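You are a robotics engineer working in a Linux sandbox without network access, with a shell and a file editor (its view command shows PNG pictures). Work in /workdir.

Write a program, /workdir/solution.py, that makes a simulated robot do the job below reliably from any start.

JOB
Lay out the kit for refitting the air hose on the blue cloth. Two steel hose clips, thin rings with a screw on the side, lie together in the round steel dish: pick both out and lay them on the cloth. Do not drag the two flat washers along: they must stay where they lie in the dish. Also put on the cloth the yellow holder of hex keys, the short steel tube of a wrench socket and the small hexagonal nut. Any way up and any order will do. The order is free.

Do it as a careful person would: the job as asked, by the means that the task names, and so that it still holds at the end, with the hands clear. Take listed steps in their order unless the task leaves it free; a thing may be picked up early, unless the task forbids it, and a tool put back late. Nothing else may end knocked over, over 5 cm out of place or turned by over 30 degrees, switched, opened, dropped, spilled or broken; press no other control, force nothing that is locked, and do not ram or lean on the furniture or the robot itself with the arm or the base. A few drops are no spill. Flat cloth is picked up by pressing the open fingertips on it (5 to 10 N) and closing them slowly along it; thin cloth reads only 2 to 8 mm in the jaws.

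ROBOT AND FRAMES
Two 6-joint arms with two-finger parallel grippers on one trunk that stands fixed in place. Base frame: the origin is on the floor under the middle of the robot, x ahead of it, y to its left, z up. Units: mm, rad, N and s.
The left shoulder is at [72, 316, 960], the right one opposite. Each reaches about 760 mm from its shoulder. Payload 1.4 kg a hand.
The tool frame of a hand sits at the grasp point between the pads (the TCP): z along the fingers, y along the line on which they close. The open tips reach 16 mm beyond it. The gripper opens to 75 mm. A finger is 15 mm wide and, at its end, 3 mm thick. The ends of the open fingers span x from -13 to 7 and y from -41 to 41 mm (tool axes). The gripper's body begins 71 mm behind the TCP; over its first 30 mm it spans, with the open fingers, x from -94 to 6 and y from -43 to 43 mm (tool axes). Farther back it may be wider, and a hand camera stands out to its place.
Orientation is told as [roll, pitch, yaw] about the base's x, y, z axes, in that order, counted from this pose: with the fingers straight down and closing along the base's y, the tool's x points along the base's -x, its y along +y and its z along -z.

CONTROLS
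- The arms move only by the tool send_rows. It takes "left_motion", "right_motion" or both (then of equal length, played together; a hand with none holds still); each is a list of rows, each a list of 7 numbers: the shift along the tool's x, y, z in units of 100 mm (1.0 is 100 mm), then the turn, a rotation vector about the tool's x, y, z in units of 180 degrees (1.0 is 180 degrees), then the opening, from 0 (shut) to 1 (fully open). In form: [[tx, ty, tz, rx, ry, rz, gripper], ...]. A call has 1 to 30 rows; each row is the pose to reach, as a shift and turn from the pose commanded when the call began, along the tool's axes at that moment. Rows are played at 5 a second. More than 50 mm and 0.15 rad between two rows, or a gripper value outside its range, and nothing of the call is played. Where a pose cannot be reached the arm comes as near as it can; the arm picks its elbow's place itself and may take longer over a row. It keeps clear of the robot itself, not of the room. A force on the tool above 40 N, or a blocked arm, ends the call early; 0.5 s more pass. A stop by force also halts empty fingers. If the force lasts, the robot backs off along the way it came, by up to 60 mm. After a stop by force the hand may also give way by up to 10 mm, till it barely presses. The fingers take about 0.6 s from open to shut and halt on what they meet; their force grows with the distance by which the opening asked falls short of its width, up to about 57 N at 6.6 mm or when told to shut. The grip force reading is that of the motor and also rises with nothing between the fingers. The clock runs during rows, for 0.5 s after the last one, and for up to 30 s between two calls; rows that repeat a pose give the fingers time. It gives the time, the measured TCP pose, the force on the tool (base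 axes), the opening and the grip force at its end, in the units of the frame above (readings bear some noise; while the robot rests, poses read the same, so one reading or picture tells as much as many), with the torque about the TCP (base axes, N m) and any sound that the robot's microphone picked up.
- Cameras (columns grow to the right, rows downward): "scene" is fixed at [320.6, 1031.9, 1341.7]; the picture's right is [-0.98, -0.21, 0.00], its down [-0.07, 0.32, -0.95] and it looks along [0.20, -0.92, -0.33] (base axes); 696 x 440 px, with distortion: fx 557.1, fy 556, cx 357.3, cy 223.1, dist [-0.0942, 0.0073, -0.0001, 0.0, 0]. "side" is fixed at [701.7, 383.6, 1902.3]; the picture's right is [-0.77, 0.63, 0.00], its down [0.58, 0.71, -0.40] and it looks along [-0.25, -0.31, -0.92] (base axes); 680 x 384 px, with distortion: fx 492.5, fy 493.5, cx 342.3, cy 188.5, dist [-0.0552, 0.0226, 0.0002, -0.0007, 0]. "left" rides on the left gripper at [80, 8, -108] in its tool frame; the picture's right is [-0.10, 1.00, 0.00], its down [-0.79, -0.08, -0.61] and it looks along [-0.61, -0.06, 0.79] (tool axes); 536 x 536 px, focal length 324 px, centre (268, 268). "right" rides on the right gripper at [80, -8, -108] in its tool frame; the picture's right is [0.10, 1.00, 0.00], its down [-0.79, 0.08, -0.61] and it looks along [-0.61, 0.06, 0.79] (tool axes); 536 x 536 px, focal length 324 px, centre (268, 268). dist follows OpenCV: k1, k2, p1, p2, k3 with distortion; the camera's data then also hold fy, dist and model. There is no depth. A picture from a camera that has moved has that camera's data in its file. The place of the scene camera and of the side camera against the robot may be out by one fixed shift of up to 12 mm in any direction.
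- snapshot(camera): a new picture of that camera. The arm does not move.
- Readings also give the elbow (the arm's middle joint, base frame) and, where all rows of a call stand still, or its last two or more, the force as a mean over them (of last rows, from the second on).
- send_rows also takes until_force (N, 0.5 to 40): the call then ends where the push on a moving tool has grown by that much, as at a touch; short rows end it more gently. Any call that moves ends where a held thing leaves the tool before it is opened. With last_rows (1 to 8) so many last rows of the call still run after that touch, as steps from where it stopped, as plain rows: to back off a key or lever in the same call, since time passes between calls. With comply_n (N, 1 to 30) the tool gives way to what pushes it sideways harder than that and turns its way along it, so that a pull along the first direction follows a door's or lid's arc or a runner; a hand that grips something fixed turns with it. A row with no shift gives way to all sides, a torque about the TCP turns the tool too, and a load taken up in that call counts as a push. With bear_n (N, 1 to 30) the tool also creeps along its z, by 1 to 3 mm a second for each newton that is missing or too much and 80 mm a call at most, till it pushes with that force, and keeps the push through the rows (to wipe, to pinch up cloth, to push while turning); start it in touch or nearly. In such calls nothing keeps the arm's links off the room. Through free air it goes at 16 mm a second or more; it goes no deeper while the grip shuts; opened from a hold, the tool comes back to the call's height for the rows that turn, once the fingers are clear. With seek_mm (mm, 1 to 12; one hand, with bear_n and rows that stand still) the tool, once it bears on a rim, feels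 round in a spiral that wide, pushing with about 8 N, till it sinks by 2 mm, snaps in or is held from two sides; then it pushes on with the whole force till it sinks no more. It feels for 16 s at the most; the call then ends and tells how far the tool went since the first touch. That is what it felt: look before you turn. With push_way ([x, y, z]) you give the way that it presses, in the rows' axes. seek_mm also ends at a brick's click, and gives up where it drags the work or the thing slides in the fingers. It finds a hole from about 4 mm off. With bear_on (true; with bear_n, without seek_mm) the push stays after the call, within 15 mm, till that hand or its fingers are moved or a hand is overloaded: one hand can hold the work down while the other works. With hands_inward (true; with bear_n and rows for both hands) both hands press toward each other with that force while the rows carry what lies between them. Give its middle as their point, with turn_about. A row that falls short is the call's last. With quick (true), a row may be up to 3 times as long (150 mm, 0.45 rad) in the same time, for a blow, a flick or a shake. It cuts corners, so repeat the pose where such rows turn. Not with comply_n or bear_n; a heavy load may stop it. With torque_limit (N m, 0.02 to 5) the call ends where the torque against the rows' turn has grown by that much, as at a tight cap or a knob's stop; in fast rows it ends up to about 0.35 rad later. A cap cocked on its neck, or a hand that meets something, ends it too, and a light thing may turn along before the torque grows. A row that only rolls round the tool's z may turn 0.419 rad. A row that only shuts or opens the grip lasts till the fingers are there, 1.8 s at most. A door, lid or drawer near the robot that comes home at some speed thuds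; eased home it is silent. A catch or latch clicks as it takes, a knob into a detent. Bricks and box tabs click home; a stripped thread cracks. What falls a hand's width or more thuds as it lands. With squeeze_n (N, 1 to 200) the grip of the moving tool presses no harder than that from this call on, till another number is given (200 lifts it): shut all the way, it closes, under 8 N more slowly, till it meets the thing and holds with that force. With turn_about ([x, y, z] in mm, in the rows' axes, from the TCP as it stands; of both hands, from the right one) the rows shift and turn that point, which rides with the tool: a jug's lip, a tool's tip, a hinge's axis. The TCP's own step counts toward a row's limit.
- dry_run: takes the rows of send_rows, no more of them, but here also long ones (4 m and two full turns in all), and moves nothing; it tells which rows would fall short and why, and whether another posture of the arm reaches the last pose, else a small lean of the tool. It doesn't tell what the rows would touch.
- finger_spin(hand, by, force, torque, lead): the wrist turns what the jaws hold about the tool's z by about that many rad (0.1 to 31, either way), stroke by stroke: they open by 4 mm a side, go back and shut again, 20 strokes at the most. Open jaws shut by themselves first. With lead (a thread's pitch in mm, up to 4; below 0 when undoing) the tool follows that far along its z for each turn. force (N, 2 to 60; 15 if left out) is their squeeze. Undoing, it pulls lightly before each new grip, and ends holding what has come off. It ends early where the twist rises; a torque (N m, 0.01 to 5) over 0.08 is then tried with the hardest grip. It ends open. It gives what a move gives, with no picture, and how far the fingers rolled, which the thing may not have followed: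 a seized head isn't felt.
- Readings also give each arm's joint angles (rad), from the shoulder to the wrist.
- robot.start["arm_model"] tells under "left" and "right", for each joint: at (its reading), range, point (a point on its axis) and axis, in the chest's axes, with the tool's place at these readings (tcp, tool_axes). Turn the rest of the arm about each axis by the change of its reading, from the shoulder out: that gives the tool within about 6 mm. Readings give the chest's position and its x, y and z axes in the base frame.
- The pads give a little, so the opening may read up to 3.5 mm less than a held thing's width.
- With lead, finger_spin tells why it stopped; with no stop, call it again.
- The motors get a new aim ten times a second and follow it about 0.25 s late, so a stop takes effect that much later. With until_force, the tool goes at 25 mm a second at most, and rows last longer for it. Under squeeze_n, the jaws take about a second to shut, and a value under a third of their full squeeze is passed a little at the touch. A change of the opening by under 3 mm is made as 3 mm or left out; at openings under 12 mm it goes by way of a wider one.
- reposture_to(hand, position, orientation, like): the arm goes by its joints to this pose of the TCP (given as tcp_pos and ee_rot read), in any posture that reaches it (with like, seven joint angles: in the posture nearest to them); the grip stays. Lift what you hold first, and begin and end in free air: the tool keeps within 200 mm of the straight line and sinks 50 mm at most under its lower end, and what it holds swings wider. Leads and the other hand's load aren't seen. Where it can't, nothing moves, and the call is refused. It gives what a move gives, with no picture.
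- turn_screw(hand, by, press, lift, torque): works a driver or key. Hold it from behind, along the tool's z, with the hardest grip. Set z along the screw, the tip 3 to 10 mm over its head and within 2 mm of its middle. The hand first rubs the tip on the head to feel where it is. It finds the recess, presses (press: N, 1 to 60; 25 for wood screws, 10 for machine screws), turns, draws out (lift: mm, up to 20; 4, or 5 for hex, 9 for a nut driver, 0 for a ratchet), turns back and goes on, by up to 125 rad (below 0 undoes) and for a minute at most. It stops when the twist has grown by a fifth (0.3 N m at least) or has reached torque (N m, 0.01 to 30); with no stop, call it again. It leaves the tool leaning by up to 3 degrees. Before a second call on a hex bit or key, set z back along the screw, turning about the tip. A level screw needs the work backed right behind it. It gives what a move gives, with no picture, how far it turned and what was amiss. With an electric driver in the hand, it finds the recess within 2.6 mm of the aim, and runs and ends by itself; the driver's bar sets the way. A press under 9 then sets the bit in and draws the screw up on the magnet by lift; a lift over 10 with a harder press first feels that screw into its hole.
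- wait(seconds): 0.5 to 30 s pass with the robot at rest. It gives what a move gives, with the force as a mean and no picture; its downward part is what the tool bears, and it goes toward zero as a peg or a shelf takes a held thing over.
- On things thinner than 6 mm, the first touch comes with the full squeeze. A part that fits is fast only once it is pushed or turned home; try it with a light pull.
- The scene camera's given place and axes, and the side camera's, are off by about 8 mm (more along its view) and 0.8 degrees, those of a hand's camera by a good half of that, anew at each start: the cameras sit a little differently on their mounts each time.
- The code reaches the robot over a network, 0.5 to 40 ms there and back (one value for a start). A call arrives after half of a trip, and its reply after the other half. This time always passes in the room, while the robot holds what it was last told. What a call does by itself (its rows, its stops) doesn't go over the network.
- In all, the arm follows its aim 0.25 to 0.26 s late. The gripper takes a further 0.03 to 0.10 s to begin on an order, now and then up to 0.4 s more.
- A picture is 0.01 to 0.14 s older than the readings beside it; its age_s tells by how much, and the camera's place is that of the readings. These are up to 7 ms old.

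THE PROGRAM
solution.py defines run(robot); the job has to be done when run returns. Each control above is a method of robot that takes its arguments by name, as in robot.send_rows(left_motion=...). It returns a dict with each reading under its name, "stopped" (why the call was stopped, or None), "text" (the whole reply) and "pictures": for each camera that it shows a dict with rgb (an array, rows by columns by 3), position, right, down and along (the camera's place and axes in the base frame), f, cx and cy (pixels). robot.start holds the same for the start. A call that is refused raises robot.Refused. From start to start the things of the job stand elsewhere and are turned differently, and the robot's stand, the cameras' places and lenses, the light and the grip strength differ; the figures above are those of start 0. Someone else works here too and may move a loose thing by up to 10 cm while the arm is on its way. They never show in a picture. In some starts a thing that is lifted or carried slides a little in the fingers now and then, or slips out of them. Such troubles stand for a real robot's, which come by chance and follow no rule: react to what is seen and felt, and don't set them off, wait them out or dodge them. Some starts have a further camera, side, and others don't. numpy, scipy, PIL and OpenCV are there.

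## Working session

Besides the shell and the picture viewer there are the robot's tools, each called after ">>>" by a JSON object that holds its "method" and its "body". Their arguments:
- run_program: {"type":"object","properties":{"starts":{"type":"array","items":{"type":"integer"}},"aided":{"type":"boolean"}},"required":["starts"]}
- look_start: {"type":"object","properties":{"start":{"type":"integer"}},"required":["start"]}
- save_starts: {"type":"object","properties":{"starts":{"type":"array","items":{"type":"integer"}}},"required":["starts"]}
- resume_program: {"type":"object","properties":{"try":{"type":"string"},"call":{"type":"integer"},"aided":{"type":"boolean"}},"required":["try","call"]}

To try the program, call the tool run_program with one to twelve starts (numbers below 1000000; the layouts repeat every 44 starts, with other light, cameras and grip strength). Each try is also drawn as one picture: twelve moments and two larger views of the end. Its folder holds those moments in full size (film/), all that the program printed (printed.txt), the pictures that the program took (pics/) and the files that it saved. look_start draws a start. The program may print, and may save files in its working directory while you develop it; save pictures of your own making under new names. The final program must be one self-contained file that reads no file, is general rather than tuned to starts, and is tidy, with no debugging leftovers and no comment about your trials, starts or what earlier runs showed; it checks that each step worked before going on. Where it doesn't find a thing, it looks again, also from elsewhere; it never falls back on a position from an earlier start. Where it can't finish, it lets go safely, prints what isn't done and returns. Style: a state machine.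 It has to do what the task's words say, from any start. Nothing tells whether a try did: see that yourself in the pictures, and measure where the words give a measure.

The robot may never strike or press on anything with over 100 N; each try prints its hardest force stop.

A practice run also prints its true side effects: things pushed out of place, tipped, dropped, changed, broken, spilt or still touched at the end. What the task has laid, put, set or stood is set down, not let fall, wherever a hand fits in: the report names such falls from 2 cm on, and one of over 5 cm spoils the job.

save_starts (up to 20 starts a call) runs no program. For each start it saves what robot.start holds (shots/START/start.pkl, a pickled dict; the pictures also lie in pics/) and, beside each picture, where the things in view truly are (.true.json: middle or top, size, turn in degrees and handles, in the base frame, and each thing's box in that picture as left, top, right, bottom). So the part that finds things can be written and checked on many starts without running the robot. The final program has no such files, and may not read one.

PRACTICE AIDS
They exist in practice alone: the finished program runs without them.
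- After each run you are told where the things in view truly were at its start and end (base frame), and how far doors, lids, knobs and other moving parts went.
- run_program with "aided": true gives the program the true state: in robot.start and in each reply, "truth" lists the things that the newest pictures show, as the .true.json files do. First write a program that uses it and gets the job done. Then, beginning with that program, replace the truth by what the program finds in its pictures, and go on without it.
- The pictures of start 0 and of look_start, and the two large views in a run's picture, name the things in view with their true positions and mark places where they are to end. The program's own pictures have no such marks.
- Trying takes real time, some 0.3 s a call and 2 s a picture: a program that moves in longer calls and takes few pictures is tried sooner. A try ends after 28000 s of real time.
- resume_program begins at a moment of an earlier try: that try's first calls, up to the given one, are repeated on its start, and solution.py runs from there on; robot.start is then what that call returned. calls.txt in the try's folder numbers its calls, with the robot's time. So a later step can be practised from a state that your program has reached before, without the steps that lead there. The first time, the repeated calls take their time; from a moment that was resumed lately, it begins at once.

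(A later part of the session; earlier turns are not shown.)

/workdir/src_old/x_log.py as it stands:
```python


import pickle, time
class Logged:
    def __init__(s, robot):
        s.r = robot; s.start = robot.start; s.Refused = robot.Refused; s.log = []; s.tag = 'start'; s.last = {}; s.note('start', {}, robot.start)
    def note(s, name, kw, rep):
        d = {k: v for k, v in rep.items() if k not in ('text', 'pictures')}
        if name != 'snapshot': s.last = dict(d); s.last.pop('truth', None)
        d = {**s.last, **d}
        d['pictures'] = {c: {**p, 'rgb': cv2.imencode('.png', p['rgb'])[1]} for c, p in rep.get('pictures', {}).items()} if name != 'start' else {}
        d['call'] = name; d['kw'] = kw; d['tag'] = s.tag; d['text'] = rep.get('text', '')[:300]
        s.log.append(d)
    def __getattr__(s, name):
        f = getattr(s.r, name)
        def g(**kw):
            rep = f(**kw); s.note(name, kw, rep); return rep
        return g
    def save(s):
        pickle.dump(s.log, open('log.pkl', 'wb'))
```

```bash
cd /workdir; python3 tr.py '014_*'
```

```text
014_start11 FIND_CLOTH[4] c(609,109) FIND_DISH[38] 
  Holder/r[53] p16.6 d f5 w35.6 f-3 c(610,111) 
  Clip/l[95] p3.9 d f-1 w3.2 f-0 c(611,110) 
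  Clip/l[140] p6.3 d f-2 w3.4 f-0 c(611,110) 
  Socket/l[184] p2.1 d f2 w18.4 f0 c(613,113) 
  Nut/l[228] p6.8 d f-3 w15.2 f6 c(612,110) 
  fin[269] t=473.0
014_start13 FIND_CLOTH[4] c(601,-205) FIND_DISH[38] 
  Holder/r[51] p3.9 d f2 w35.6 f1 c(601,-205) 
  Clip/r[93] p8.7 d f-0 w2.9 f17 f1 c(601,-207) 
  Clip/r[140] p7.1 d f-2 w3.2 f0 c(602,-205) 
  Socket/r[184] p1.3 d f3 w18.4 f-0 c(602,-207) 
  Nut/r[226] p4.1 d f-4 w15.1 f-1 c(602,-205) 
  fin[279] t=456.8
014_start14 FIND_CLOTH[4] c(605,100) FIND_DISH[38] 
  Holder/l[52] p4.7 d f7 w35.7 f2 c(607,98) 
  Clip/l[90] p6.8 d f-1 w3.2 f1 c(608,101) 
  Clip/l[140] p12.4RELAY d f-2 w3.2 f1 c(608,99) 
  Clip/l[191] p9.9 d f1 w3.0 f2 c(609,101) 
  Socket/r[238] p4.6 d f1 w16.1 f-0 c(607,98) 
  Nut/l[285] p8.7 d f-0 w15.0 f1 c(607,98) 
  fin[336] t=554.7
014_start16 FIND_CLOTH[4] c(606,-150) FIND_DISH[38] 
  Holder/r[55] p11.3 d f2 w35.6 f2 c(607,-150) 
  Clip/r[91] p14.4 d f-1 w2.7 f4 c(608,-152) 
  Clip/r[134] p9.7 d f-1 w3.4 STOP: the held thing left the too[156] PUT_BACK[156] c(607,-151) 
  Clip/r[165] p10.6 d f-1 w3.4 f-1 c(607,-150) 
  Socket/r[211] p1.6 d f2 w16.0 f0 c(608,-151) 
  Nut/r[256] p6.3 d f-4 w15.1 f0 c(608,-150) 
  fin[304] t=544.7
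014_start19 FIND_CLOTH[4] c(605,5) FIND_DISH[38] 
  Holder/r[53] p6.8 d f0 w35.5 f3 c(606,5) 
  Clip/l[97] p4.7 d f-2 w3.1 f-2 c(606,4) 
  Clip/l[142] p9.7 d f-2 w3.3 f7 c(606,4) 
  Socket/l[182] p4.9 d f1 w17.7 f-0 c(608,6) 
  Nut/l[228] p7.4 d f-0 w15.1 f-1 c(608,3) 
  fin[278] t=505.9
014_start21 FIND_CLOTH[4] c(613,-252) FIND_DISH[38] 
  Holder/r[53] p2.8 d f1 w35.7 f0 c(615,-251) 
  Clip/r[96] p5.9 d f-2 w3.1 f-1 c(615,-253) 
  Clip/r[142] p6.2 d f-2 w3.5 f1 c(617,-253) 
  Socket/r[190] p3.9 d f-0 w17.8 f0 c(616,-253) 
  Nut/r[236] p8.3 d f-3 w15.0 f1 c(616,-253) 
  fin[282] t=455.2Traceback (most recent call last):
  File "/workdir/tr.py", line 24, in <module>
    for f in sorted(glob.glob('runs/'+a)): print(f[5:],short(f))
                                                       ~~~~~^^^
  File "/workdir/tr.py", line 4, in short
    for l in open(f+'/trace.txt'):
             ~~~~^^^^^^^^^^^^^^^^
FileNotFoundError: [Errno 2] No such file or directory: 'runs/014_start29/trace.txt'
```

```bash
cd /workdir; ls; wc -l src/*.py; ls runs/014_start29 runs/014_start32; tail -5 runs/014_start29/calls.txt; tail -5 runs/014_start32/calls.txt; tail -20 runs/014_start29/printed.txt; tail -20 runs/014_start32/printed.txt
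```

```text
ana1.py
ana2.py
ana3.py
ana4.py
build.py
dg.py
ds.py
dz.py
ed.py
exp1.py
exp2.py
exp3.py
exp4.py
exp5.py
exp6.py
exp_base.py
kin.py
lay.py
mine
mont.py
pics
runs
shots
solution.py
src
src_012
src_old
start0
t1.py
t10.py
t11.py
t12.py
t13.py
t14.py
t15.py
t16.py
t17.py
t18.py
t19.py
t2.py
t20.py
t21.py
t22.py
t23.py
t24.py
t25.py
t26.py
t27.py
t28.py
t29.py
t3.py
t30.py
t31.py
t32.py
t33.py
t34.py
t35.py
t36.py
t37.py
t38.py
t39.py
t4.py
t40.py
t41.py
t5.py
t6.py
t7.py
t8.py
t9.py
t_kin.py
tools_list.py
tools_list2.py
tr.py
  100 src/a_core.py
  139 src/b_arm.py
  129 src/c_view.py
   87 src/d_cloth.py
   65 src/e_shapes.py
  236 src/f_things.py
  149 src/g_plan.py
  391 src/h_job.py
   68 src/x_log.py
 1364 total
runs/014_start29:
calls.txt
film
film.png
pics
printed.txt
solution.py

runs/014_start32:
calls.txt
film
film.png
pics
printed.txt
solution.py
93 199.1 s snapshot
94 201.1 s send_rows
95 201.3 s snapshot
96 203.9 s send_rows
97 233.9 s snapshot
43 63.8 s snapshot
44 67.2 s send_rows
45 67.2 s snapshot
46 68.3 s send_rows
47 68.3 s snapshot
```

```bash
cd /workdir; cat src/a_core.py src/b_arm.py
```

```text
from collections import namedtuple
from functools import cached_property
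from itertools import product

import cv2
import numpy as np
from scipy.optimize import least_squares
from scipy.spatial.transform import Rotation

BENCH_Z = 880.0
FULL_OPENING = 75.0
TIP = np.array([6.0, 0.0, 16.0])
CAMERA, CAMERA_TILT = np.array([80.0, 0.0, -108.0]) - TIP, 0.657
FINGERS_DOWN = np.diag([-1.0, 1.0, -1.0])
FINGER = np.array([[[x, y, z] for x in (0, -depth) for y in (0, thick)]
                   for z, depth, thick in ((0, 13, 3), (-22, 26, 7), (-55, 50, 22), (-72, 60, 26))], float)
UP = np.array([0.0, 0.0, 1.0])
rad = np.radians


def turn(rotation_vector):
    return Rotation.from_rotvec(rotation_vector).as_matrix()


def turn_between(a, b):
    """The rotation vector, in a's own axes, that takes the axes a to b."""
    return Rotation.from_matrix(a.T @ b).as_rotvec()


def hand_axes(yaw, lean, roll=0.0):
    """Tool axes of a hand that faces yaw, leans forward by lean and is rolled about its heading."""
    angles = np.stack(np.broadcast_arrays(yaw, roll, -np.asarray(lean)), -1)
    return Rotation.from_euler("ZXY", angles).as_matrix() @ FINGERS_DOWN


def heading(angle):
    angle = np.asarray(angle, float)
    return np.stack([np.cos(angle), np.sin(angle), np.zeros_like(angle)], -1)


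def dot(a, b):
    return np.sum(a * b, axis=-1)


def norm(a):
    return np.linalg.norm(a, axis=-1)


class Kinematics:
    """Closed-form joint angles of one arm; a pose is a fingertip place and the tool's axes."""

    def __init__(self, start, side):
        model = start["arm_model"][side]
        real = [i for i, axis in enumerate(model["axis"]) if any(axis)]
        chest = np.array(start["chest axes"]).T
        points = np.array(model["point"])[real] @ chest.T + start["chest position"]
        axes = np.array(model["axis"])[real] @ chest.T
        tool = Rotation.from_matrix(chest @ np.array(model["tool_axes"]).T).as_matrix()
        tip = chest @ model["tcp"] + start["chest position"] + tool @ TIP
        wrist = points[5] + axes[5] * dot(points[4] - points[5], axes[5])
        self.base = np.array([points[0][0], points[0][1], points[1][2]])
        self.wrist_in_tool = tool.T @ (wrist - tip)
        self.shoulder_out = norm(points[1] - self.base)
        self.links = norm(np.diff([points[1], points[2], points[3], wrist], axis=0))
        angles, own_axes, _ = self.solve(tip, tool)
        ends = np.array(model["range"])[real] - np.array(model["at"])[real, None]
        self.limits = np.sort(angles[:, None] + ends * np.sign(dot(own_axes, axes))[:, None], axis=1)
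        self.limits[2, 0] = 0.0

    def solve(self, tip, tool):
        """Joint angles (the elbow's is 0 when stretched), joint axes and points on those axes."""
        upper, fore, last = self.links
        wrist = tip + tool @ self.wrist_in_tool
        away = wrist - self.base
        swing = np.arctan2(away[..., 1], away[..., 0])
        out, across = heading(swing), heading(swing + np.pi / 2)
        x, y, z = np.moveaxis(tool, -1, 0)
        pitch = np.arctan2(dot(z, out), z[..., 2]) % (2 * np.pi)
        link = out * np.sin(pitch)[..., None] + UP * np.cos(pitch)[..., None]
        shoulder = self.base + out * self.shoulder_out
        span = wrist - last * link - shoulder
        bend = np.arccos(np.clip((dot(span, span) - upper**2 - fore**2) / (2 * upper * fore), -1, 1))
        rise = np.arctan2(dot(span, out), span[..., 2]) - np.arctan2(fore * np.sin(bend), upper + fore * np.cos(bend))
        elbow = shoulder + upper * (out * np.sin(rise)[..., None] + UP * np.cos(rise)[..., None])
        fifth = np.cross(across, link)
        angles = [swing, rise, bend, pitch - rise - bend, -np.arcsin(np.clip(dot(z, across), -1, 1)),
                  np.arctan2(-dot(fifth, y), dot(fifth, x))]
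        axes = np.broadcast_arrays(UP, across, across, across, fifth, z)
        points = np.broadcast_arrays(self.base, shoulder, elbow, shoulder + span, wrist, wrist)
        return np.stack(angles, -1), np.stack(axes, -2), np.stack(points, -2)

    def jacobian(self, tip, tool):
        """Shift (rows 0-2) and turn (rows 3-5) of the fingertips for each error: three shifts, six joint angles."""
        _, axes, points = self.solve(tip, tool)
        joints = np.swapaxes(np.concatenate([np.cross(axes, tip[..., None, :] - points), axes], -1), -1, -2)
        return np.concatenate([np.broadcast_to(np.eye(6, 3), (*joints.shape[:-1], 3)), joints], -1)

    def bearing(self, place):
        away = np.asarray(place) - self.base
        return np.arctan2(away[..., 1], away[..., 0])


def angles_of(tool, near_yaw):
    """Yaw (the one nearest to near_yaw), lean and roll of the tool's axes."""
    yaw, roll, back = Rotation.from_matrix(tool @ FINGERS_DOWN).as_euler("ZXY")
    return np.array([near_yaw + (yaw - near_yaw + np.pi) % (2 * np.pi) - np.pi, -back, roll])


class Arm(Kinematics):
    """One arm. Its poses are [x, y, z, yaw, lean, roll] of the fingertips, corrected by what its camera saw."""

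    def __init__(self, robot, side):
        super().__init__(robot.start, side)
        self.robot, self.side = robot, side
        self.reading = robot.start
        self.errors = np.zeros(9)
        self.opening = FULL_OPENING
        self.command = self.read_pose()
        self.camera_shift = np.zeros(3)
        self.white = np.ones(3)
        self.outward = 1 if side == "left" else -1

    def read_pose(self):
        tool = Rotation.from_euler("xyz", self.reading[self.side + "_ee_rot"]).as_matrix() @ FINGERS_DOWN
        return self.reading[self.side + "_tcp_pos"] + tool @ TIP, tool

    def as_read(self, pose):
        """The fingertip place and tool axes that the readings show when the hand truly has that pose."""
        tip, tool = guess = pose[..., :3], hand_axes(*pose[..., 3:].T)
        for _ in range(2):
            error = self.jacobian(*guess) @ self.errors
            guess = tip - error[..., :3], turn(-error[..., 3:]) @ tool
        return guess

    def as_pose(self, tip, tool):
        error = self.jacobian(tip, tool) @ self.errors
        return np.r_[tip + error[:3], angles_of(turn(error[3:]) @ tool, self.bearing(tip))]

    def bend_at(self, pose):
        """How far the elbow is bent in a pose; 0 if the pose is out of reach."""
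        angles = self.solve(*self.as_read(pose))[0]
        return angles[..., 2] * ((angles > self.limits[:, 0] + 0.08) & (angles < self.limits[:, 1] - 0.08)).all(-1)

    @property
    def pose(self):
        return self.as_pose(*self.read_pose())

    @property
    def aim(self):
        return self.as_pose(*self.command)

    @property
    def width(self):
        return self.reading[self.side + "_grip_width"]

    def play(self, poses):
        """Sends poses (as read) as rows; False if the call was stopped or refused."""
        for first in range(0, len(poses), 30):
            tip0, tool0 = self.command
            rows = [[*(tool0.T @ (tip - tool @ TIP - tip0) + TIP) / 100, *turn_between(tool0, tool) / np.pi,
                     self.opening / FULL_OPENING] for tip, tool in poses[first:first + 30]]
            try:
                self.reading = self.robot.send_rows(**{self.side + "_motion": np.array(rows).tolist()})
            except self.robot.Refused:
                return False
            self.command = poses[first:first + 30][-1]
            if self.reading["stopped"] or norm(self.read_pose()[0] - self.command[0]) > 40:
                self.command = self.read_pose()
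            if self.reading["stopped"]:
                return False
        return True

    def move(self, *waypoints, step=30.0, rest=1):
        """Goes through the waypoints in straight lines, by at most step mm a row, and rests for some rows."""
        poses, here = [], self.aim
        for there in waypoints:
            there = np.array(there, float)
            rows = max(1, np.ceil(norm(there[:3] - here[:3]) / step), np.ceil(np.abs(there[3:] - here[3:]).sum() / 0.13))
            poses += [self.as_read(here + (there - here) * k / rows) for k in range(1, int(rows) + 1)]
            here = there
        return self.play(poses + poses[-1:] * rest)

    def shift(self, by, **options):
        return self.move(self.aim + np.r_[by, 0, 0, 0], **options)

    def feel_down(self, place, patience, deepest=20.0):
        """Sinks over a place in short steps until the fingertips stop following; False if they meet nothing.

        Near the place's height, falling behind by patience mm counts as a touch; higher up it takes more.
        """
        behind, following = 0.0, False
        while self.pose[2] > place[2] - deepest:
            before = self.pose[:3]
            height = before[2] - place[2]
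            step = np.r_[np.clip(0.6 * (place - before)[:2], -2, 2) * (behind < 3), -np.clip(height / 3, 2.5, 6)]
            if not self.shift(step, rest=0):
                return False
            short = self.pose[:3] - before - step
            behind = behind + norm(short) if short[2] > -0.6 * step[2] else 0.0
            following |= behind == 0
            if behind > (20 if not following else patience if height < 6 else 9):
                return self.shift(UP * min(behind, 8) * 0.8, rest=0)
        return False

    def relaxed(self):
        """The aim at which the arm strains in no direction; rising from it, the fingertips do not slide back."""
        return np.r_[self.pose[:2], max(self.pose[2], self.aim[2]), self.pose[3:]]

    def ease_off(self):
        """Lifts until the fingertips are just free, so that they do not drag the cloth as they open."""
        touching = self.pose[2]
        self.move(self.relaxed(), rest=0)
        for _ in range(12):
            if self.pose[2] > touching + 1.0 or not self.shift(UP * 2.0, rest=0):
                break

    def rise(self, height):
        start = self.relaxed()
        return self.move(start, start + [0, 0, height, 0, 0, 0], step=8)

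    def set_opening(self, opening):
        self.opening = float(np.clip(opening, 0, FULL_OPENING))
        return self.play([self.command] * 4)

    def park(self):
        yaw = self.outward * rad(40)
        self.opening = FULL_OPENING
        return self.move(np.r_[self.base + heading(yaw) * 270 + UP * 80, yaw, rad(15), 0])

    def view_pose(self, target, distance, lean, swing):
        """A pose from which the camera sees the target, clear of the fingers, from about that distance."""
        yaw = self.bearing(target) + swing
        for extra in np.arange(0, 400, 20):
            for lean_now in np.arange(lean, rad(45), rad(2)):
                tool = hand_axes(yaw, lean_now)
                tip = target - heading(yaw) * extra - tool @ (CAMERA + distance * np.array([-0.28, 0, 0.96]))
                if self.bend_at(pose := np.r_[tip, yaw, lean_now, 0]) > rad(38):
                    return pose
        return self.aim
```

```bash
cd /workdir; cat src/g_plan.py
```

```text
LEANS = rad(np.arange(14, 51, 3))
HOVER, TOUCH_GAP, DRAG_LENGTH = 45.0, 2.5, 70.0
CARRY_HEIGHTS = np.arange(28.0, 90.0, 4.0)
BETWEEN_ARMS, RELAY_COST = np.array([450.0, 0.0, 0.0]), 9.0
Grip = namedtuple("Grip", "offset yaw lean roll")
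Plan = namedtuple("Plan", "cost arm grip spot drag")


def hand_points(opening):
    """Points on the fingers and on the camera, in tool axes from the fingertips."""
    levels = np.array([0, 7, 14, 22, 33, 44, 55, 72])
    depths, thicknesses = (np.interp(levels, -FINGER[:, 3, 2], size) for size in (FINGER[:, 3, 0], FINGER[:, 3, 1]))
    fingers = [[x * depth, side * (opening / 2 + y * thickness), -level]
               for level, depth, thickness in zip(levels, depths, thicknesses)
               for x in (0, 0.5, 1) for y in (0, 1) for side in (-1, 1)]
    box = np.array([[x, y, z] for x in (-18, 18) for y in (-26, -9, 9, 26) for z in (0, -24)])
    return np.vstack([fingers, CAMERA + box @ turn([0, -CAMERA_TILT, 0]).T])


def hand_at(poses, opening):
    return poses[:, None, :3] + hand_points(opening) @ np.swapaxes(hand_axes(*poses[:, 3:].T), 1, 2)


def riding(points, pose, poses):
    """Where points that the hand holds at one pose come to be at others, if only its place and yaw change."""
    return poses[:, None, :3] + (points - pose[:3]) @ np.swapaxes(turn(np.outer(poses[:, 3] - pose[3], UP)), 1, 2)


def gap(points, walls):
    """The least distance between the walls and each set of points."""
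    least = np.full(points.shape[:-2], 100.0)
    for a, b, inner, outer, top in walls:
        span, away = (b - a)[:2], points[..., :2] - a[:2]
        distance = norm(away - np.clip(away @ span / (span @ span + 1e-9), 0, 1)[..., None] * span)
        least = np.minimum(least, np.maximum(np.maximum(inner - distance, distance - outer), points[..., 2] - top).min(-1))
    return least


def shortfall(value, wanted, least):
    """A cost that grows from 0 to 4 as a value drops from wanted to least, and is endless below that."""
    return np.where(value < least, np.inf, 4 * (np.maximum(wanted - value, 0) / (wanted - least))**2)


def off_bearing(arm, place, yaw):
    return (yaw - arm.bearing(place) + np.pi) % (2 * np.pi) - np.pi


def lean_cost(lean):
    return ((lean - rad(20)) / rad(10))**2


def pose_costs(arm, poses, opening, walls, least_bend):
    """How hard it is for the arm to come down to each pose; a nearly straight elbow makes it sway."""
    if not len(poses):
        return np.zeros(0)
    costs = shortfall(arm.bend_at(poses), rad(52), least_bend) + 0.5 * off_bearing(arm, poses[:, :3], poses[:, 3])**2
    costs[arm.bend_at(poses + [0, 0, HOVER, 0, 0, 0]) < least_bend - rad(10)] = np.inf
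    able = np.isfinite(costs)
    if able.any():
        costs[able] += 2 * shortfall(gap(hand_at(poses[able], opening), walls), 14, 2)
    return costs


def grip_pose(arm, thing, grip):
    """The pose in which the lower fingertip is on the surface and the pads are at the grip's point."""
    tip = thing.foot + grip.offset - heading(grip.yaw) * (9 - 11.5 * grip.lean)
    tip[2] += TOUCH_GAP + abs(np.sin(grip.roll)) * np.cos(grip.lean) * (thing.opening / 2 + 3)
    return np.r_[tip, arm.bearing(tip) + off_bearing(arm, tip, grip.yaw), grip.lean, grip.roll]


def best_grip(arm, thing, lean, walls):
    options = [(Grip(offset, yaw, lean, roll), cost + (roll / rad(12))**2)
               for offset, yaw, cost in thing.grips() for roll in thing.rolls]
    poses = np.array([grip_pose(arm, thing, grip) for grip, _ in options])
    costs = pose_costs(arm, poses, thing.opening, walls + thing.walls()[1:], rad(30)) + [cost for _, cost in options]
    return costs.min(), options[costs.argmin()][0]


def best_spot(arms, thing, grip, area, walls):
    """A pose that suits the arms and lays the thing well inside a cloth-sized area, apart from other things."""
    start = grip_pose(arms[0], thing, grip)
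    tips = grid(CLOTH_SIDE / 2, 10) @ turn(UP * area[2]).T[:2] + [*area[:2], BENCH_Z + CLOTH_TOP]
    poses = np.vstack([np.c_[tips, arms[0].bearing(tips) + swing, np.tile([grip.lean, 0], (len(tips), 1))]
                       for swing in rad(np.arange(-60, 61, 15))])
    outlines = riding(thing.gripped(grip.yaw).outline(), np.r_[start[:2], thing.foot[2], start[3:]], poses)
    costs = shortfall(cloth_margin(area, outlines), 26, 8) + norm(poses[:, :2] - start[:2]) / 150
    able = np.isfinite(costs)
    costs[able] += shortfall(gap(outlines[able], walls), 24, 7)
    for arm in arms:
        able = np.isfinite(costs)
        costs[able] += pose_costs(arm, poses[able], thing.opening, walls, rad(37))
    return costs.min(), poses[costs.argmin()]


def best_plan(arms, thing, cloth, walls, partners):
    """The easiest way to take the thing and lay it down with one lean of the hand, or None.

    It goes to the cloth; where that is a long stretch, it first goes to a place that all the partners reach.
    """
    best = Plan(np.inf, None, None, None, False)
    far_off = cloth_margin(BETWEEN_ARMS, thing.place[None]) < 0
    for relay in (False, True)[:1 + far_off]:
        for arm in arms:
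            others = [other for other in partners if relay and other is not arm]
            for lean in LEANS:
                cost, grip = best_grip(arm, thing, lean, walls)
                cost += lean_cost(lean) + RELAY_COST * relay
                if cost < best.cost:
                    more, spot = best_spot([arm, *others], thing, grip, BETWEEN_ARMS if relay else cloth, walls)
                    best = min(best, Plan(cost + more, arm, grip, spot, False), key=lambda plan: plan.cost)
    return best if best.arm else None


def best_drag(arms, thing, cloth, walls):
    """The easiest way to set the shut fingers on top of a long thing and draw it nearer, or None."""
    best = Plan(np.inf, None, None, None, True)
    for arm in arms:
        yaw = arm.bearing(thing.place)
        for swerve in rad([0, -25, 25, -50, 50]):
            shift = -heading(yaw + swerve) * DRAG_LENGTH
            swept = np.vstack([thing.outline() + shift * share for share in (0.5, 1)])
            if gap(swept, walls) < 5 or cloth_margin(cloth, swept[:, None]).max() > -5:
                continue
            for lean, along in product(LEANS + rad(9), steps(40, 20)):
                grip = Grip(heading(thing.yaw) * along + UP * 2 * thing.rest.middle, yaw, lean, 0.0)
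                poses = grip_pose(arm, thing, grip) + np.outer([0, 1], np.r_[shift, 0, 0, 0])
                cost = pose_costs(arm, poses, 0, walls, rad(26)).sum() + lean_cost(lean) / 2 + (along / 25)**2 + 9 * swerve**2
                best = min(best, Plan(cost, arm, grip, poses[1], True), key=lambda plan: plan.cost)
    return best if best.arm else None


def carry_path(arm, thing, start, goal, walls):
    """Waypoints that keep the held thing low, and lead round other things rather than over them."""
    best_cost, best = np.inf, None
    share = np.linspace(0, 1, 17)[:, None]
    aside = np.r_[np.cross(UP, goal[:3] - start[:3]) / (norm((goal - start)[:2]) + 1), 0, 0, 0]
    for bulge in steps(150, 30):
        poses = start + (goal - start) * share + aside * bulge * np.sin(np.pi * share)
        points = np.concatenate([hand_at(poses, thing.opening), riding(thing.outline(), start, poses)], axis=1)
        blocked = np.array([gap(points + UP * height, walls) < 16 for height in CARRY_HEIGHTS[:-1]])
        heights = np.pad(CARRY_HEIGHTS[blocked.sum(0)], 1, mode="edge")
        poses[:, 2] += np.max([heights[:-2], heights[1:-1], heights[2:]], axis=0)
        beyond = arm.bend_at(poses) < rad(22)
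        cost = poses[:, 2].max() + norm(np.diff(poses[:, :2], axis=0)).sum() / 8 + 100 * beyond.sum()
        if cost < best_cost:
            best_cost, best = cost, poses
    return best
```

```bash
cd /workdir; cat src/h_job.py src/x_log.py build.py
```

```text
KIT = (Holder, Clip, Clip, Socket, Nut)
MAX_PICKS, MAX_SEARCHES = 7, 5
CLOSE, WIDE = 220.0, 320.0
EXPECTED = 0.7  # the share of a sure match that is enough for a thing that was seen there before


class Item:
    """One piece of the kit, and what is known of it."""

    def __init__(self, kind):
        self.kind = kind
        self.seen = None
        self.last_place = None
        self.leads = []
        self.picks = self.searches = 0
        self.missed = False

    def lose(self, place):
        self.seen, self.last_place, self.leads, self.searches = None, place, [place], 0


class Job:
    """The state machine: each state is a method that returns the next one."""

    def __init__(self, robot):
        self.robot = robot
        self.arms = [Arm(robot, "left"), Arm(robot, "right")]
        self.arm = None
        self.views, self.surveys = [], 0
        self.cloth = self.dish = self.dish_arm = None
        self.washers, self.first_washers = [], []
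        self.items = [Item(kind) for kind in KIT]
        self.item = self.plan = self.target = self.held_at = self.eye = None
        self.corrections, self.felt = 0, False

    # What is known of the bench

    def others(self, item=None):
        things = [self.dish, *self.washers, *(other.seen for other in self.items if other is not item)]
        return [thing for thing in things if thing]

    def walls(self, item=None):
        return [wall for thing in self.others(item) for wall in thing.walls()]

    def in_dish(self, place):
        return self.dish is not None and self.dish.holds(place)

    def support(self, place):
        """The point of the dish's floor, the cloth or the bench under a place."""
        if self.in_dish(place):
            return np.r_[place[:2], self.dish.floor[2]]
        return np.r_[place[:2], BENCH_Z + CLOTH_TOP * (cloth_margin(self.cloth, place[None]) > 0)]

    def laid(self, item):
        return item.seen is not None and cloth_margin(self.cloth, item.seen.outline()) > 2

    # Looking

    def use(self, arm):
        if self.arm not in (None, arm):
            self.arm.park()
        self.arm = arm

    def snapshot(self):
        return View(self.arm, self.robot.snapshot(camera=self.arm.side)["pictures"][self.arm.side])

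    def look_at(self, place, distance, swing=0.0, lean=rad(20), arm=None):
        self.use(arm or min(self.arms, key=lambda arm: norm((place - arm.base)[:2]) - 30 * (arm is self.arm)))
        self.arm.opening = FULL_OPENING
        self.arm.move(self.arm.view_pose(place, distance, lean, swing))
        return self.snapshot()

    def sweep(self):
        """Pictures of the whole bench from both hands, from other places each time."""
        aside = rad((0, 18, -18)[self.surveys % 3])
        self.surveys += 1
        self.views = []
        for arm in self.arms:
            for radius, lean, bearings in ((380, 20, (38, -2, -42)), (580, 30, (-35, -2, 30))):
                for bearing in rad(bearings) * arm.outward + aside:
                    place = np.r_[(arm.base + heading(bearing) * radius)[:2], BENCH_Z]
                    self.views.append(self.look_at(place, WIDE + 10, -aside, rad(lean), arm))

    def explained(self, thing, view, others):
        """Whether a match is really one of the other things."""
        sight = thing.place + (view.place - thing.place) * np.linspace(0, 45, 24)[:, None] / (view.place - thing.place)[2]
        for other in others:
            apart = norm((thing.place - other.place)[:2])
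            if isinstance(other, Dish) and isinstance(thing, (Clip, Washer)):
                continue
            if apart < 0.55 * (thing.radius + other.radius) or gap(sight, other.walls()) < 0 and thing.radius < 20:
                return True
            if isinstance(other, Dish) and apart < other.radius:
                return True
        return False

    def sightings(self, kind, views, others, any_rest=False, feet=None):
        """Places at which the views show something like that kind of thing, the likeliest first."""
        found = []
        for view in views:
            hinted = [self.support(view.on_plane(pixel, BENCH_Z + kind.rests[0].middle)) for pixel in kind.hints(view)]
            for foot in hinted if feet is None else feet:
                if foot[0] > 280 and norm(foot - view.place) < 560 and min(norm(foot - a.base) for a in self.arms) < 700:
                    thing = kind.find(view, foot, kind.reach if feet is None else 8, rests=None if any_rest else kind.rests[:1])
                    if thing.score > 0.6 * kind.sure and not self.explained(thing, view, others):
                        around = view.project(thing.place + heading(ANY_YAW) * (thing.radius + 22))
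                        found.append((thing.score - 0.5 * sample(view.busy, around).mean() * (feet is None), thing))
        distinct = []
        for _, thing in sorted(found, key=lambda entry: -entry[0]):
            if all(norm((thing.place - other.place)[:2]) > 1.1 * kind.radius for other in distinct):
                distinct.append(thing)
        return distinct

    def inspect_dish(self, place, arm=None):
        """Looks closely at the dish, and finds its washers. Returns the view, or None if the dish is not there."""
        view = self.look_at(place, CLOSE, arm=arm)
        dish = Dish.find(view, np.r_[place[:2], BENCH_Z], 30, 14)
        if dish.score < Dish.sure:
            return None
        for item in self.items:
            if item.seen and self.in_dish(item.seen.place):
                item.seen = item.seen.moved(dish.place - self.dish.place)
        self.dish = dish
        self.washers = [washer for washer in self.sightings(Washer, [view], [], feet=dish.floor_points())[:2]
                        if washer.score > Washer.sure]
        return view

    def revisit_dish(self, arm=None):
        """The same for the known dish, which may have been moved."""
        view = self.inspect_dish(self.dish.floor, arm)
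        if view is None:
            for lead in self.sightings(Dish, [self.look_at(self.dish.floor, WIDE, arm=arm)], [])[:2]:
                view = view or self.inspect_dish(lead.foot, arm)
        return view

    def confirm(self, item, place, arm=None):
        """Looks closely at a place, and notes the item as seen if it is there."""
        if self.in_dish(place):
            offset = place - self.dish.floor
            view = self.revisit_dish(arm)
            place = self.dish.floor + offset
        else:
            view = self.look_at(place, CLOSE, arm=arm)
        return view is not None and self.recognise(item, view, place)

    def recognise(self, item, view, place):
        rests = item.kind.rests if item.picks or item.searches > 1 else item.kind.rests[:1]
        thing = item.kind.find(view, self.support(place), 10 if self.in_dish(place) else 22, rests=rests)
        if thing.score < thing.sure * (EXPECTED if item.seen else 1) or self.explained(thing, view, self.others(item)):
            return False
        if item.kind is Clip:
            thing.find_screw(view, self.walls(item))
        item.seen = thing
        return True

    def track(self, depth):
        """Finds the target again from where the hand is; False if it has gone."""
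        view, old = self.snapshot(), self.target
        foot, reach = old.foot, 14
        if self.in_dish(self.item.seen.place):
            from_dish = self.item.seen.foot - self.dish.foot
            foot, reach, depth = Dish.find(view, foot - from_dish, reach, depth).foot + from_dish, 6, 0
        new = old.find(view, foot, reach, depth, [old.rest])
        if new.score < EXPECTED * old.sure or not new.lies_like(old):
            return False
        self.target, self.eye = old.moved(new.place - old.place), view.place
        return True

    def plan_with(self, arms):
        """The holder is first drawn nearer if it lies beyond a grip, or if a tilted grip has missed it."""
        item, walls = self.item, self.walls(self.item)
        plan = best_plan(arms, item.seen, self.cloth, walls, self.arms)
        if item.kind is Holder and (plan is None or item.missed and plan.grip.roll):
            return best_drag(arms, item.seen, self.cloth, walls) or plan
        return plan

    def grip_pose(self, height=0.0):
        return grip_pose(self.arm, self.target, self.plan.grip) + [0, 0, height, 0, 0, 0]

    def holding(self):
        least, most = self.target.held_width
        return least < self.arm.width < most

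    def lower(self, place):
        """Lowers the held item until it rests; a touch well above the surface has to be felt twice."""
        resting = place + UP * (self.held_at[2] - self.target.foot[2])
        self.arm.feel_down(resting, patience=2.5)
        if self.holding() and self.arm.pose[2] > resting[2] + 10:
            self.arm.feel_down(resting, patience=2.5)
        if self.arm.pose[2] < place[2] + 3 * TOUCH_GAP:
            self.arm.ease_off()

    def withdraw(self):
        self.arm.rise(36)
        self.arm.shift(hand_axes(*self.arm.aim[3:]) @ [0, 0, -60])

    # The states

    def start(self):
        for arm in self.arms:
            arm.shift([-8, 0, 110])
            arm.park()
        return self.find_cloth

    def find_cloth(self):
        """Surveys the bench, and calibrates cameras and arms on the fingertips and the cloth."""
        self.sweep()
        for arm in self.arms:
            own = [view for view in self.views if view.arm is arm]
            tips, clearness = find_fingertips(own)
            arm.white = white_point(own)
            if clearness > 0.3 and not arm.camera_shift.any():
                arm.camera_shift = camera_shift(own[0], tips)
        self.cloth = calibrate(self.arms, self.views)
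        if self.cloth is not None:
            middle = np.r_[self.cloth[:2], BENCH_Z]
            for arm in reversed(self.arms):
                if norm(middle - arm.base) < 800:
                    self.views += [self.look_at(middle, distance, 0.0, rad(25), arm) for distance in (WIDE + 10, 250)]
            self.cloth = calibrate(self.arms, self.views)
        if self.cloth is None:
            return self.find_cloth if self.surveys < 3 else self.finish
        return self.find_dish

    def find_dish(self):
        for lead in self.sightings(Dish, self.views, [])[:3]:
            view = self.inspect_dish(lead.foot)
            if view:
                self.first_washers = [washer.foot - self.dish.foot for washer in self.washers]
                self.dish_arm = self.arm
                rings = self.sightings(Clip, [view], self.washers, feet=self.dish.floor_points())
                for item, ring in zip([item for item in self.items if item.kind is Clip], rings):
                    item.leads = [ring.foot]
                return self.choose
        if self.surveys >= 3:
            return self.choose
        self.sweep()
        return self.find_dish

    def choose(self):
        """Takes up the next item: first those to be found, then those to be brought to the cloth."""
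        for self.item in self.items:
            if self.item.seen is None and self.item.searches <= MAX_SEARCHES:
                return self.search
        for self.item in self.items:
            if self.item.seen and not self.laid(self.item) and self.item.picks < MAX_PICKS:
                if plan := self.plan_with(self.arms):
                    self.use(plan.arm)
                    return self.prepare
        return self.finish

    def search(self):
        """Follows up the leads to an item; without any, looks for new ones, first nearby and then everywhere."""
        item = self.item
        if item.leads:
            self.confirm(item, item.leads.pop(0))
            return self.choose
        item.searches += 1
        if item.searches > MAX_SEARCHES:
            return self.choose
        if item.last_place is not None and item.searches <= 2:
            swings = (0,) if item.searches == 1 else (-0.7, 0.7)
            views = [self.look_at(item.last_place, WIDE, swing) for swing in swings]
        else:
            if item.searches > 1:
                self.sweep()
            views = self.views
        found = self.sightings(item.kind, views, self.others(item), any_rest=item.picks > 0 or item.searches > 1)
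        if item.kind is Clip and self.dish and (view := self.revisit_dish()):
            found = self.sightings(Clip, [view], self.others(item), feet=self.dish.floor_points())[:1] + found
        item.leads = [thing.foot for thing in found[:3]]
        return self.search

    def prepare(self):
        """Sees the item afresh with the hand that is to take it, and plans the move."""
        item = self.item
        item.picks += 1
        if not self.confirm(item, item.seen.foot, self.arm):
            item.lose(item.seen.foot)
            return self.choose
        self.plan = self.plan_with([self.arm])
        self.target, self.corrections, self.felt = item.seen, 0, False
        return self.approach if self.plan else self.choose

    def approach(self):
        """Turns the hand as planned, well short of the item, and looks again."""
        self.arm.opening = 0.0 if self.plan.drag else self.target.opening
        pose = self.grip_pose(HOVER)
        pose[:3] += hand_axes(*pose[3:]) @ [0, 0, -55]
        return self.hover if self.arm.move(pose) and self.track(16) else self.retreat

    def hover(self):
        """Brings the open fingers over the item, until a new picture agrees."""
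        self.corrections += 1
        if self.corrections > 5 or not (self.arm.move(self.grip_pose(HOVER), step=10) and self.track(0 if self.felt else 8)):
            return self.retreat
        return self.descend if norm((self.grip_pose() - self.arm.pose)[:2]) < 8 else self.hover

    def descend(self):
        """Feels for the surface beside the item. Its height tells how far off the item really was in the last picture."""
        arm, expected = self.arm, self.grip_pose()
        if not arm.feel_down(expected[:3], patience=6) or arm.pose[2] - expected[2] > self.target.depth_error:
            return self.retreat
        if self.plan.drag:
            return self.drag
        sight = self.target.place - self.eye
        self.target, self.felt = self.target.moved(sight * (arm.pose[2] - expected[2]) / sight[2]), True
        along, across, _ = (self.grip_pose() - arm.pose)[:3] @ turn(UP * expected[3])
        if abs(along) < self.target.slack and abs(across) < self.target.opening / 4:
            return self.grip
        arm.rise(30)
        return self.hover

    def drag(self):
        shift = (self.plan.spot - grip_pose(self.arm, self.item.seen, self.plan.grip))[:3]
        self.arm.shift(shift - UP * 4, step=8)
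        self.target, self.item.missed = self.target.moved(shift), False
        return self.retreat

    def grip(self):
        arm = self.arm
        arm.set_opening(0)
        self.held_at = arm.pose
        self.target = self.target.gripped(self.held_at[3])
        self.item.missed = not self.holding()
        return self.let_go if self.item.missed else self.lift

    def lift(self):
        return self.carry if self.arm.rise(CARRY_HEIGHTS[0]) and self.holding() else self.put_back

    def carry(self):
        arm = self.arm
        spot = self.plan.spot + np.r_[UP * (self.held_at[2] - self.target.foot[2]), 0, 0, 0]
        path = carry_path(arm, self.target, self.held_at, spot, self.walls(self.item))
        path[:, 2] += max(0.0, (arm.aim - arm.pose)[2])
        return self.set_down if arm.move(*path, step=15) and self.holding() else self.put_back

    def set_down(self):
        self.lower(self.plan.spot[:3])
        return self.let_go

    def put_back(self):
        """After a mishap: whatever the fingers still hold is lowered before they open."""
        if self.holding():
            self.lower(self.support(self.arm.pose[:3]))
        return self.let_go

    def let_go(self):
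        pose = self.arm.pose
        self.arm.set_opening(self.target.opening)
        self.item.lose(self.support(riding(self.target.place[None], self.held_at, pose[None])[0, 0]))
        self.withdraw()
        return self.check_cloth

    def retreat(self):
        self.item.lose(self.support(self.target.place))
        self.withdraw()
        return self.choose

    def check_cloth(self):
        """Looks at the cloth and at all that should lie on it."""
        laid = [item for item in self.items if self.laid(item)]
        view = self.look_at(np.r_[self.cloth[:2], BENCH_Z], 280)
        self.cloth = refit_cloth(view, self.cloth)
        for item in laid:
            if not self.recognise(item, view, item.seen.foot):
                item.lose(item.seen.foot)
        return self.choose

    def finish(self):
        """Checks the washers, takes the hands away and tells what is not done."""
        if self.dish and (view := self.revisit_dish(self.dish_arm)):
            if any(Washer.find(view, self.dish.foot + offset, 8).score < EXPECTED * Washer.sure for offset in self.first_washers):
                print("Not done: a washer is not seen where it lay in the dish.")
        self.use(None)
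        if self.cloth is None:
            print("Not done: the cloth was not found, so nothing was moved.")
            return None
        for item in self.items:
            if not self.laid(item):
                print(f"Not done: a {item.kind.name}", "is not on the cloth." if item.seen else "was not found.")
        return None


def run(robot):
    job = Job(robot)
    state = job.start
    while state:
        state = state()


import pickle, time, traceback
class Logged:
    def __init__(s, robot):
        s.r = robot; s.start = robot.start; s.Refused = robot.Refused; s.log = []; s.tag = 'start'; s.last = {}; s.job = None; s.note('start', {}, robot.start)
    def note(s, name, kw, rep):
        d = {k: v for k, v in rep.items() if k not in ('text', 'pictures')}
        if name != 'snapshot': s.last = dict(d); s.last.pop('truth', None)
        d = {**s.last, **d}
        d['pictures'] = {c: {**p, 'rgb': cv2.imencode('.png', p['rgb'])[1]} for c, p in rep.get('pictures', {}).items()} if name != 'start' else {}
        d['call'] = name; d['kw'] = kw; d['tag'] = s.tag; d['text'] = rep.get('text', '')[:400]
        if s.job and s.job.target is not None: d['target'] = (type(s.job.target).__name__, s.job.target.foot, s.job.target.yaw, s.job.dish and s.job.dish.foot)
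        if s.job: d['cal'] = {a.side: (a.errors.copy(), a.camera_shift.copy(), a.white.copy()) for a in s.job.arms}
        s.log.append(d)
    def __getattr__(s, name):
        f = getattr(s.r, name)
        def g(**kw):
            rep = f(**kw); s.note(name, kw, rep); return rep
        return g
_LOG = []; _R = [None]
np.set_printoptions(precision=1, suppress=True, linewidth=200)
def _say(*a): _LOG.append(f'[{len(_R[0].log)-1}] ' + ' '.join(str(x) for x in a))
def _t(t): return 'None' if t is None else f'{type(t).__name__} s{t.score:.2f} {t.foot} y{np.degrees(t.yaw):.0f}' + ('' if t.upright else ' LYING')
def _p(p): return np.r_[p[:3], np.degrees(p[3:])]
def _wrap(cls, name, after):
    f = getattr(cls, name)
    def g(self, *a, **k):
        r = f(self, *a, **k); after(self, r, *a, **k); return r
    g.__name__ = name; setattr(cls, name, g)
def _state(name):
    f = getattr(Job, name)
    def g(self):
        _R[0].tag = name; _say('==', name, self.item.kind.__name__ if self.item else '', self.arm.side if self.arm else '', f't={_R[0].last.get("t")}')
        r = f(self)
        if name == 'prepare' and self.plan: _say('   plan', round(self.plan.cost, 1), 'DRAG' if self.plan.drag else 'RELAY' * int(cloth_margin(self.cloth, self.plan.spot[None]) < 0), 'grip', self.plan.grip.offset, np.degrees(self.plan.grip[1:]), 'spot', _p(self.plan.spot))
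        if name == 'find_cloth': _say('   cloth', self.cloth, [(a.errors[:3], np.degrees(a.errors[3:]), a.camera_shift) for a in self.arms])
        if name in ('grip', 'lift', 'carry', 'set_down', 'drag'): _say('   width', self.arm.width, 'pose', _p(self.arm.pose), 'stopped', self.arm.reading.get("stopped"))
        if name == 'check_cloth': _say('   cloth', self.cloth, [round(cloth_margin(self.cloth, i.seen.outline())) for i in self.items if i.seen])
        return r
    g.__name__ = name; setattr(Job, name, g)
for _n in STATES: _state(_n)
_last = [None]
def _found(cls):
    f = cls.__dict__['find'].__func__
    def g(c, *a, **k): _last[0] = f(c, *a, **k); return _last[0]
    cls.find = classmethod(g)
_found(Thing); _found(Holder)
_wrap(Job, 'track', lambda s, r, *a: _say('   track', r, _t(_last[0]), 'miss', (grip_pose(s.arm, s.target, s.plan.grip) - s.arm.pose)[:3] @ turn(UP * s.plan.grip.yaw)))
_wrap(Job, 'recognise', lambda s, r, *a, **k: _say('   recognise', r, _t(_last[0])))
_wrap(Job, 'sightings', lambda s, r, *a, **k: _say('   sightings', '; '.join(_t(t) for t in r[:4])))
_wrap(Job, 'inspect_dish', lambda s, r, *a, **k: _say('   dish', bool(r), _t(s.dish)))
_wrap(Arm, 'ease_off', lambda s, r: _say('   eased', _p(s.pose)))
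_wrap(Arm, 'feel_down', lambda s, r, place, **k: _say('   feel', r, 'at', s.pose[:3] - place[:3]))
_wrap(Job, 'descend', lambda s, r: _say('   after touch miss', (s.grip_pose() - s.arm.pose)[:3] @ turn(UP * s.plan.grip.yaw)))
def _played(s, r, *a, **k):
    _R[0].log[-1].update(pose=s.pose, aim=s.aim, side=s.side)
    if not r: _say('   STOP', s.reading.get('stopped'))
_wrap(Arm, 'play', _played)
_wrap(Job, '__init__', lambda s, r, robot: setattr(robot, 'job', s))
_run = run
def run(robot):
    _R[0] = robot = Logged(robot); del _LOG[:]; t0 = time.process_time()
    try: _run(robot)
    except Exception: _say(traceback.format_exc()); print(traceback.format_exc()[-600:])
    finally:
        _say('cpu', time.process_time() - t0)
        pickle.dump(robot.log, open('log.pkl', 'wb')); open('trace.txt', 'w').write('\n'.join(_LOG) + '\n')
import sys,re
s=''.join(open(f'src/{f}.py').read() for f in ['a_core','b_arm','c_view','d_cloth','e_shapes','f_things','g_plan','h_job'])
if 'final' not in sys.argv:
    st=re.findall(r'    def (\w+)\(self\):',s[s.index('    # The states'):])
    s+='\nSTATES = %r\n'%[x for x in st if x!='holding']+open('src/x_log.py').read()
open('solution.py','w').write(s); compile(s,'solution.py','exec'); print(len(s.splitlines()),'lines')
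```

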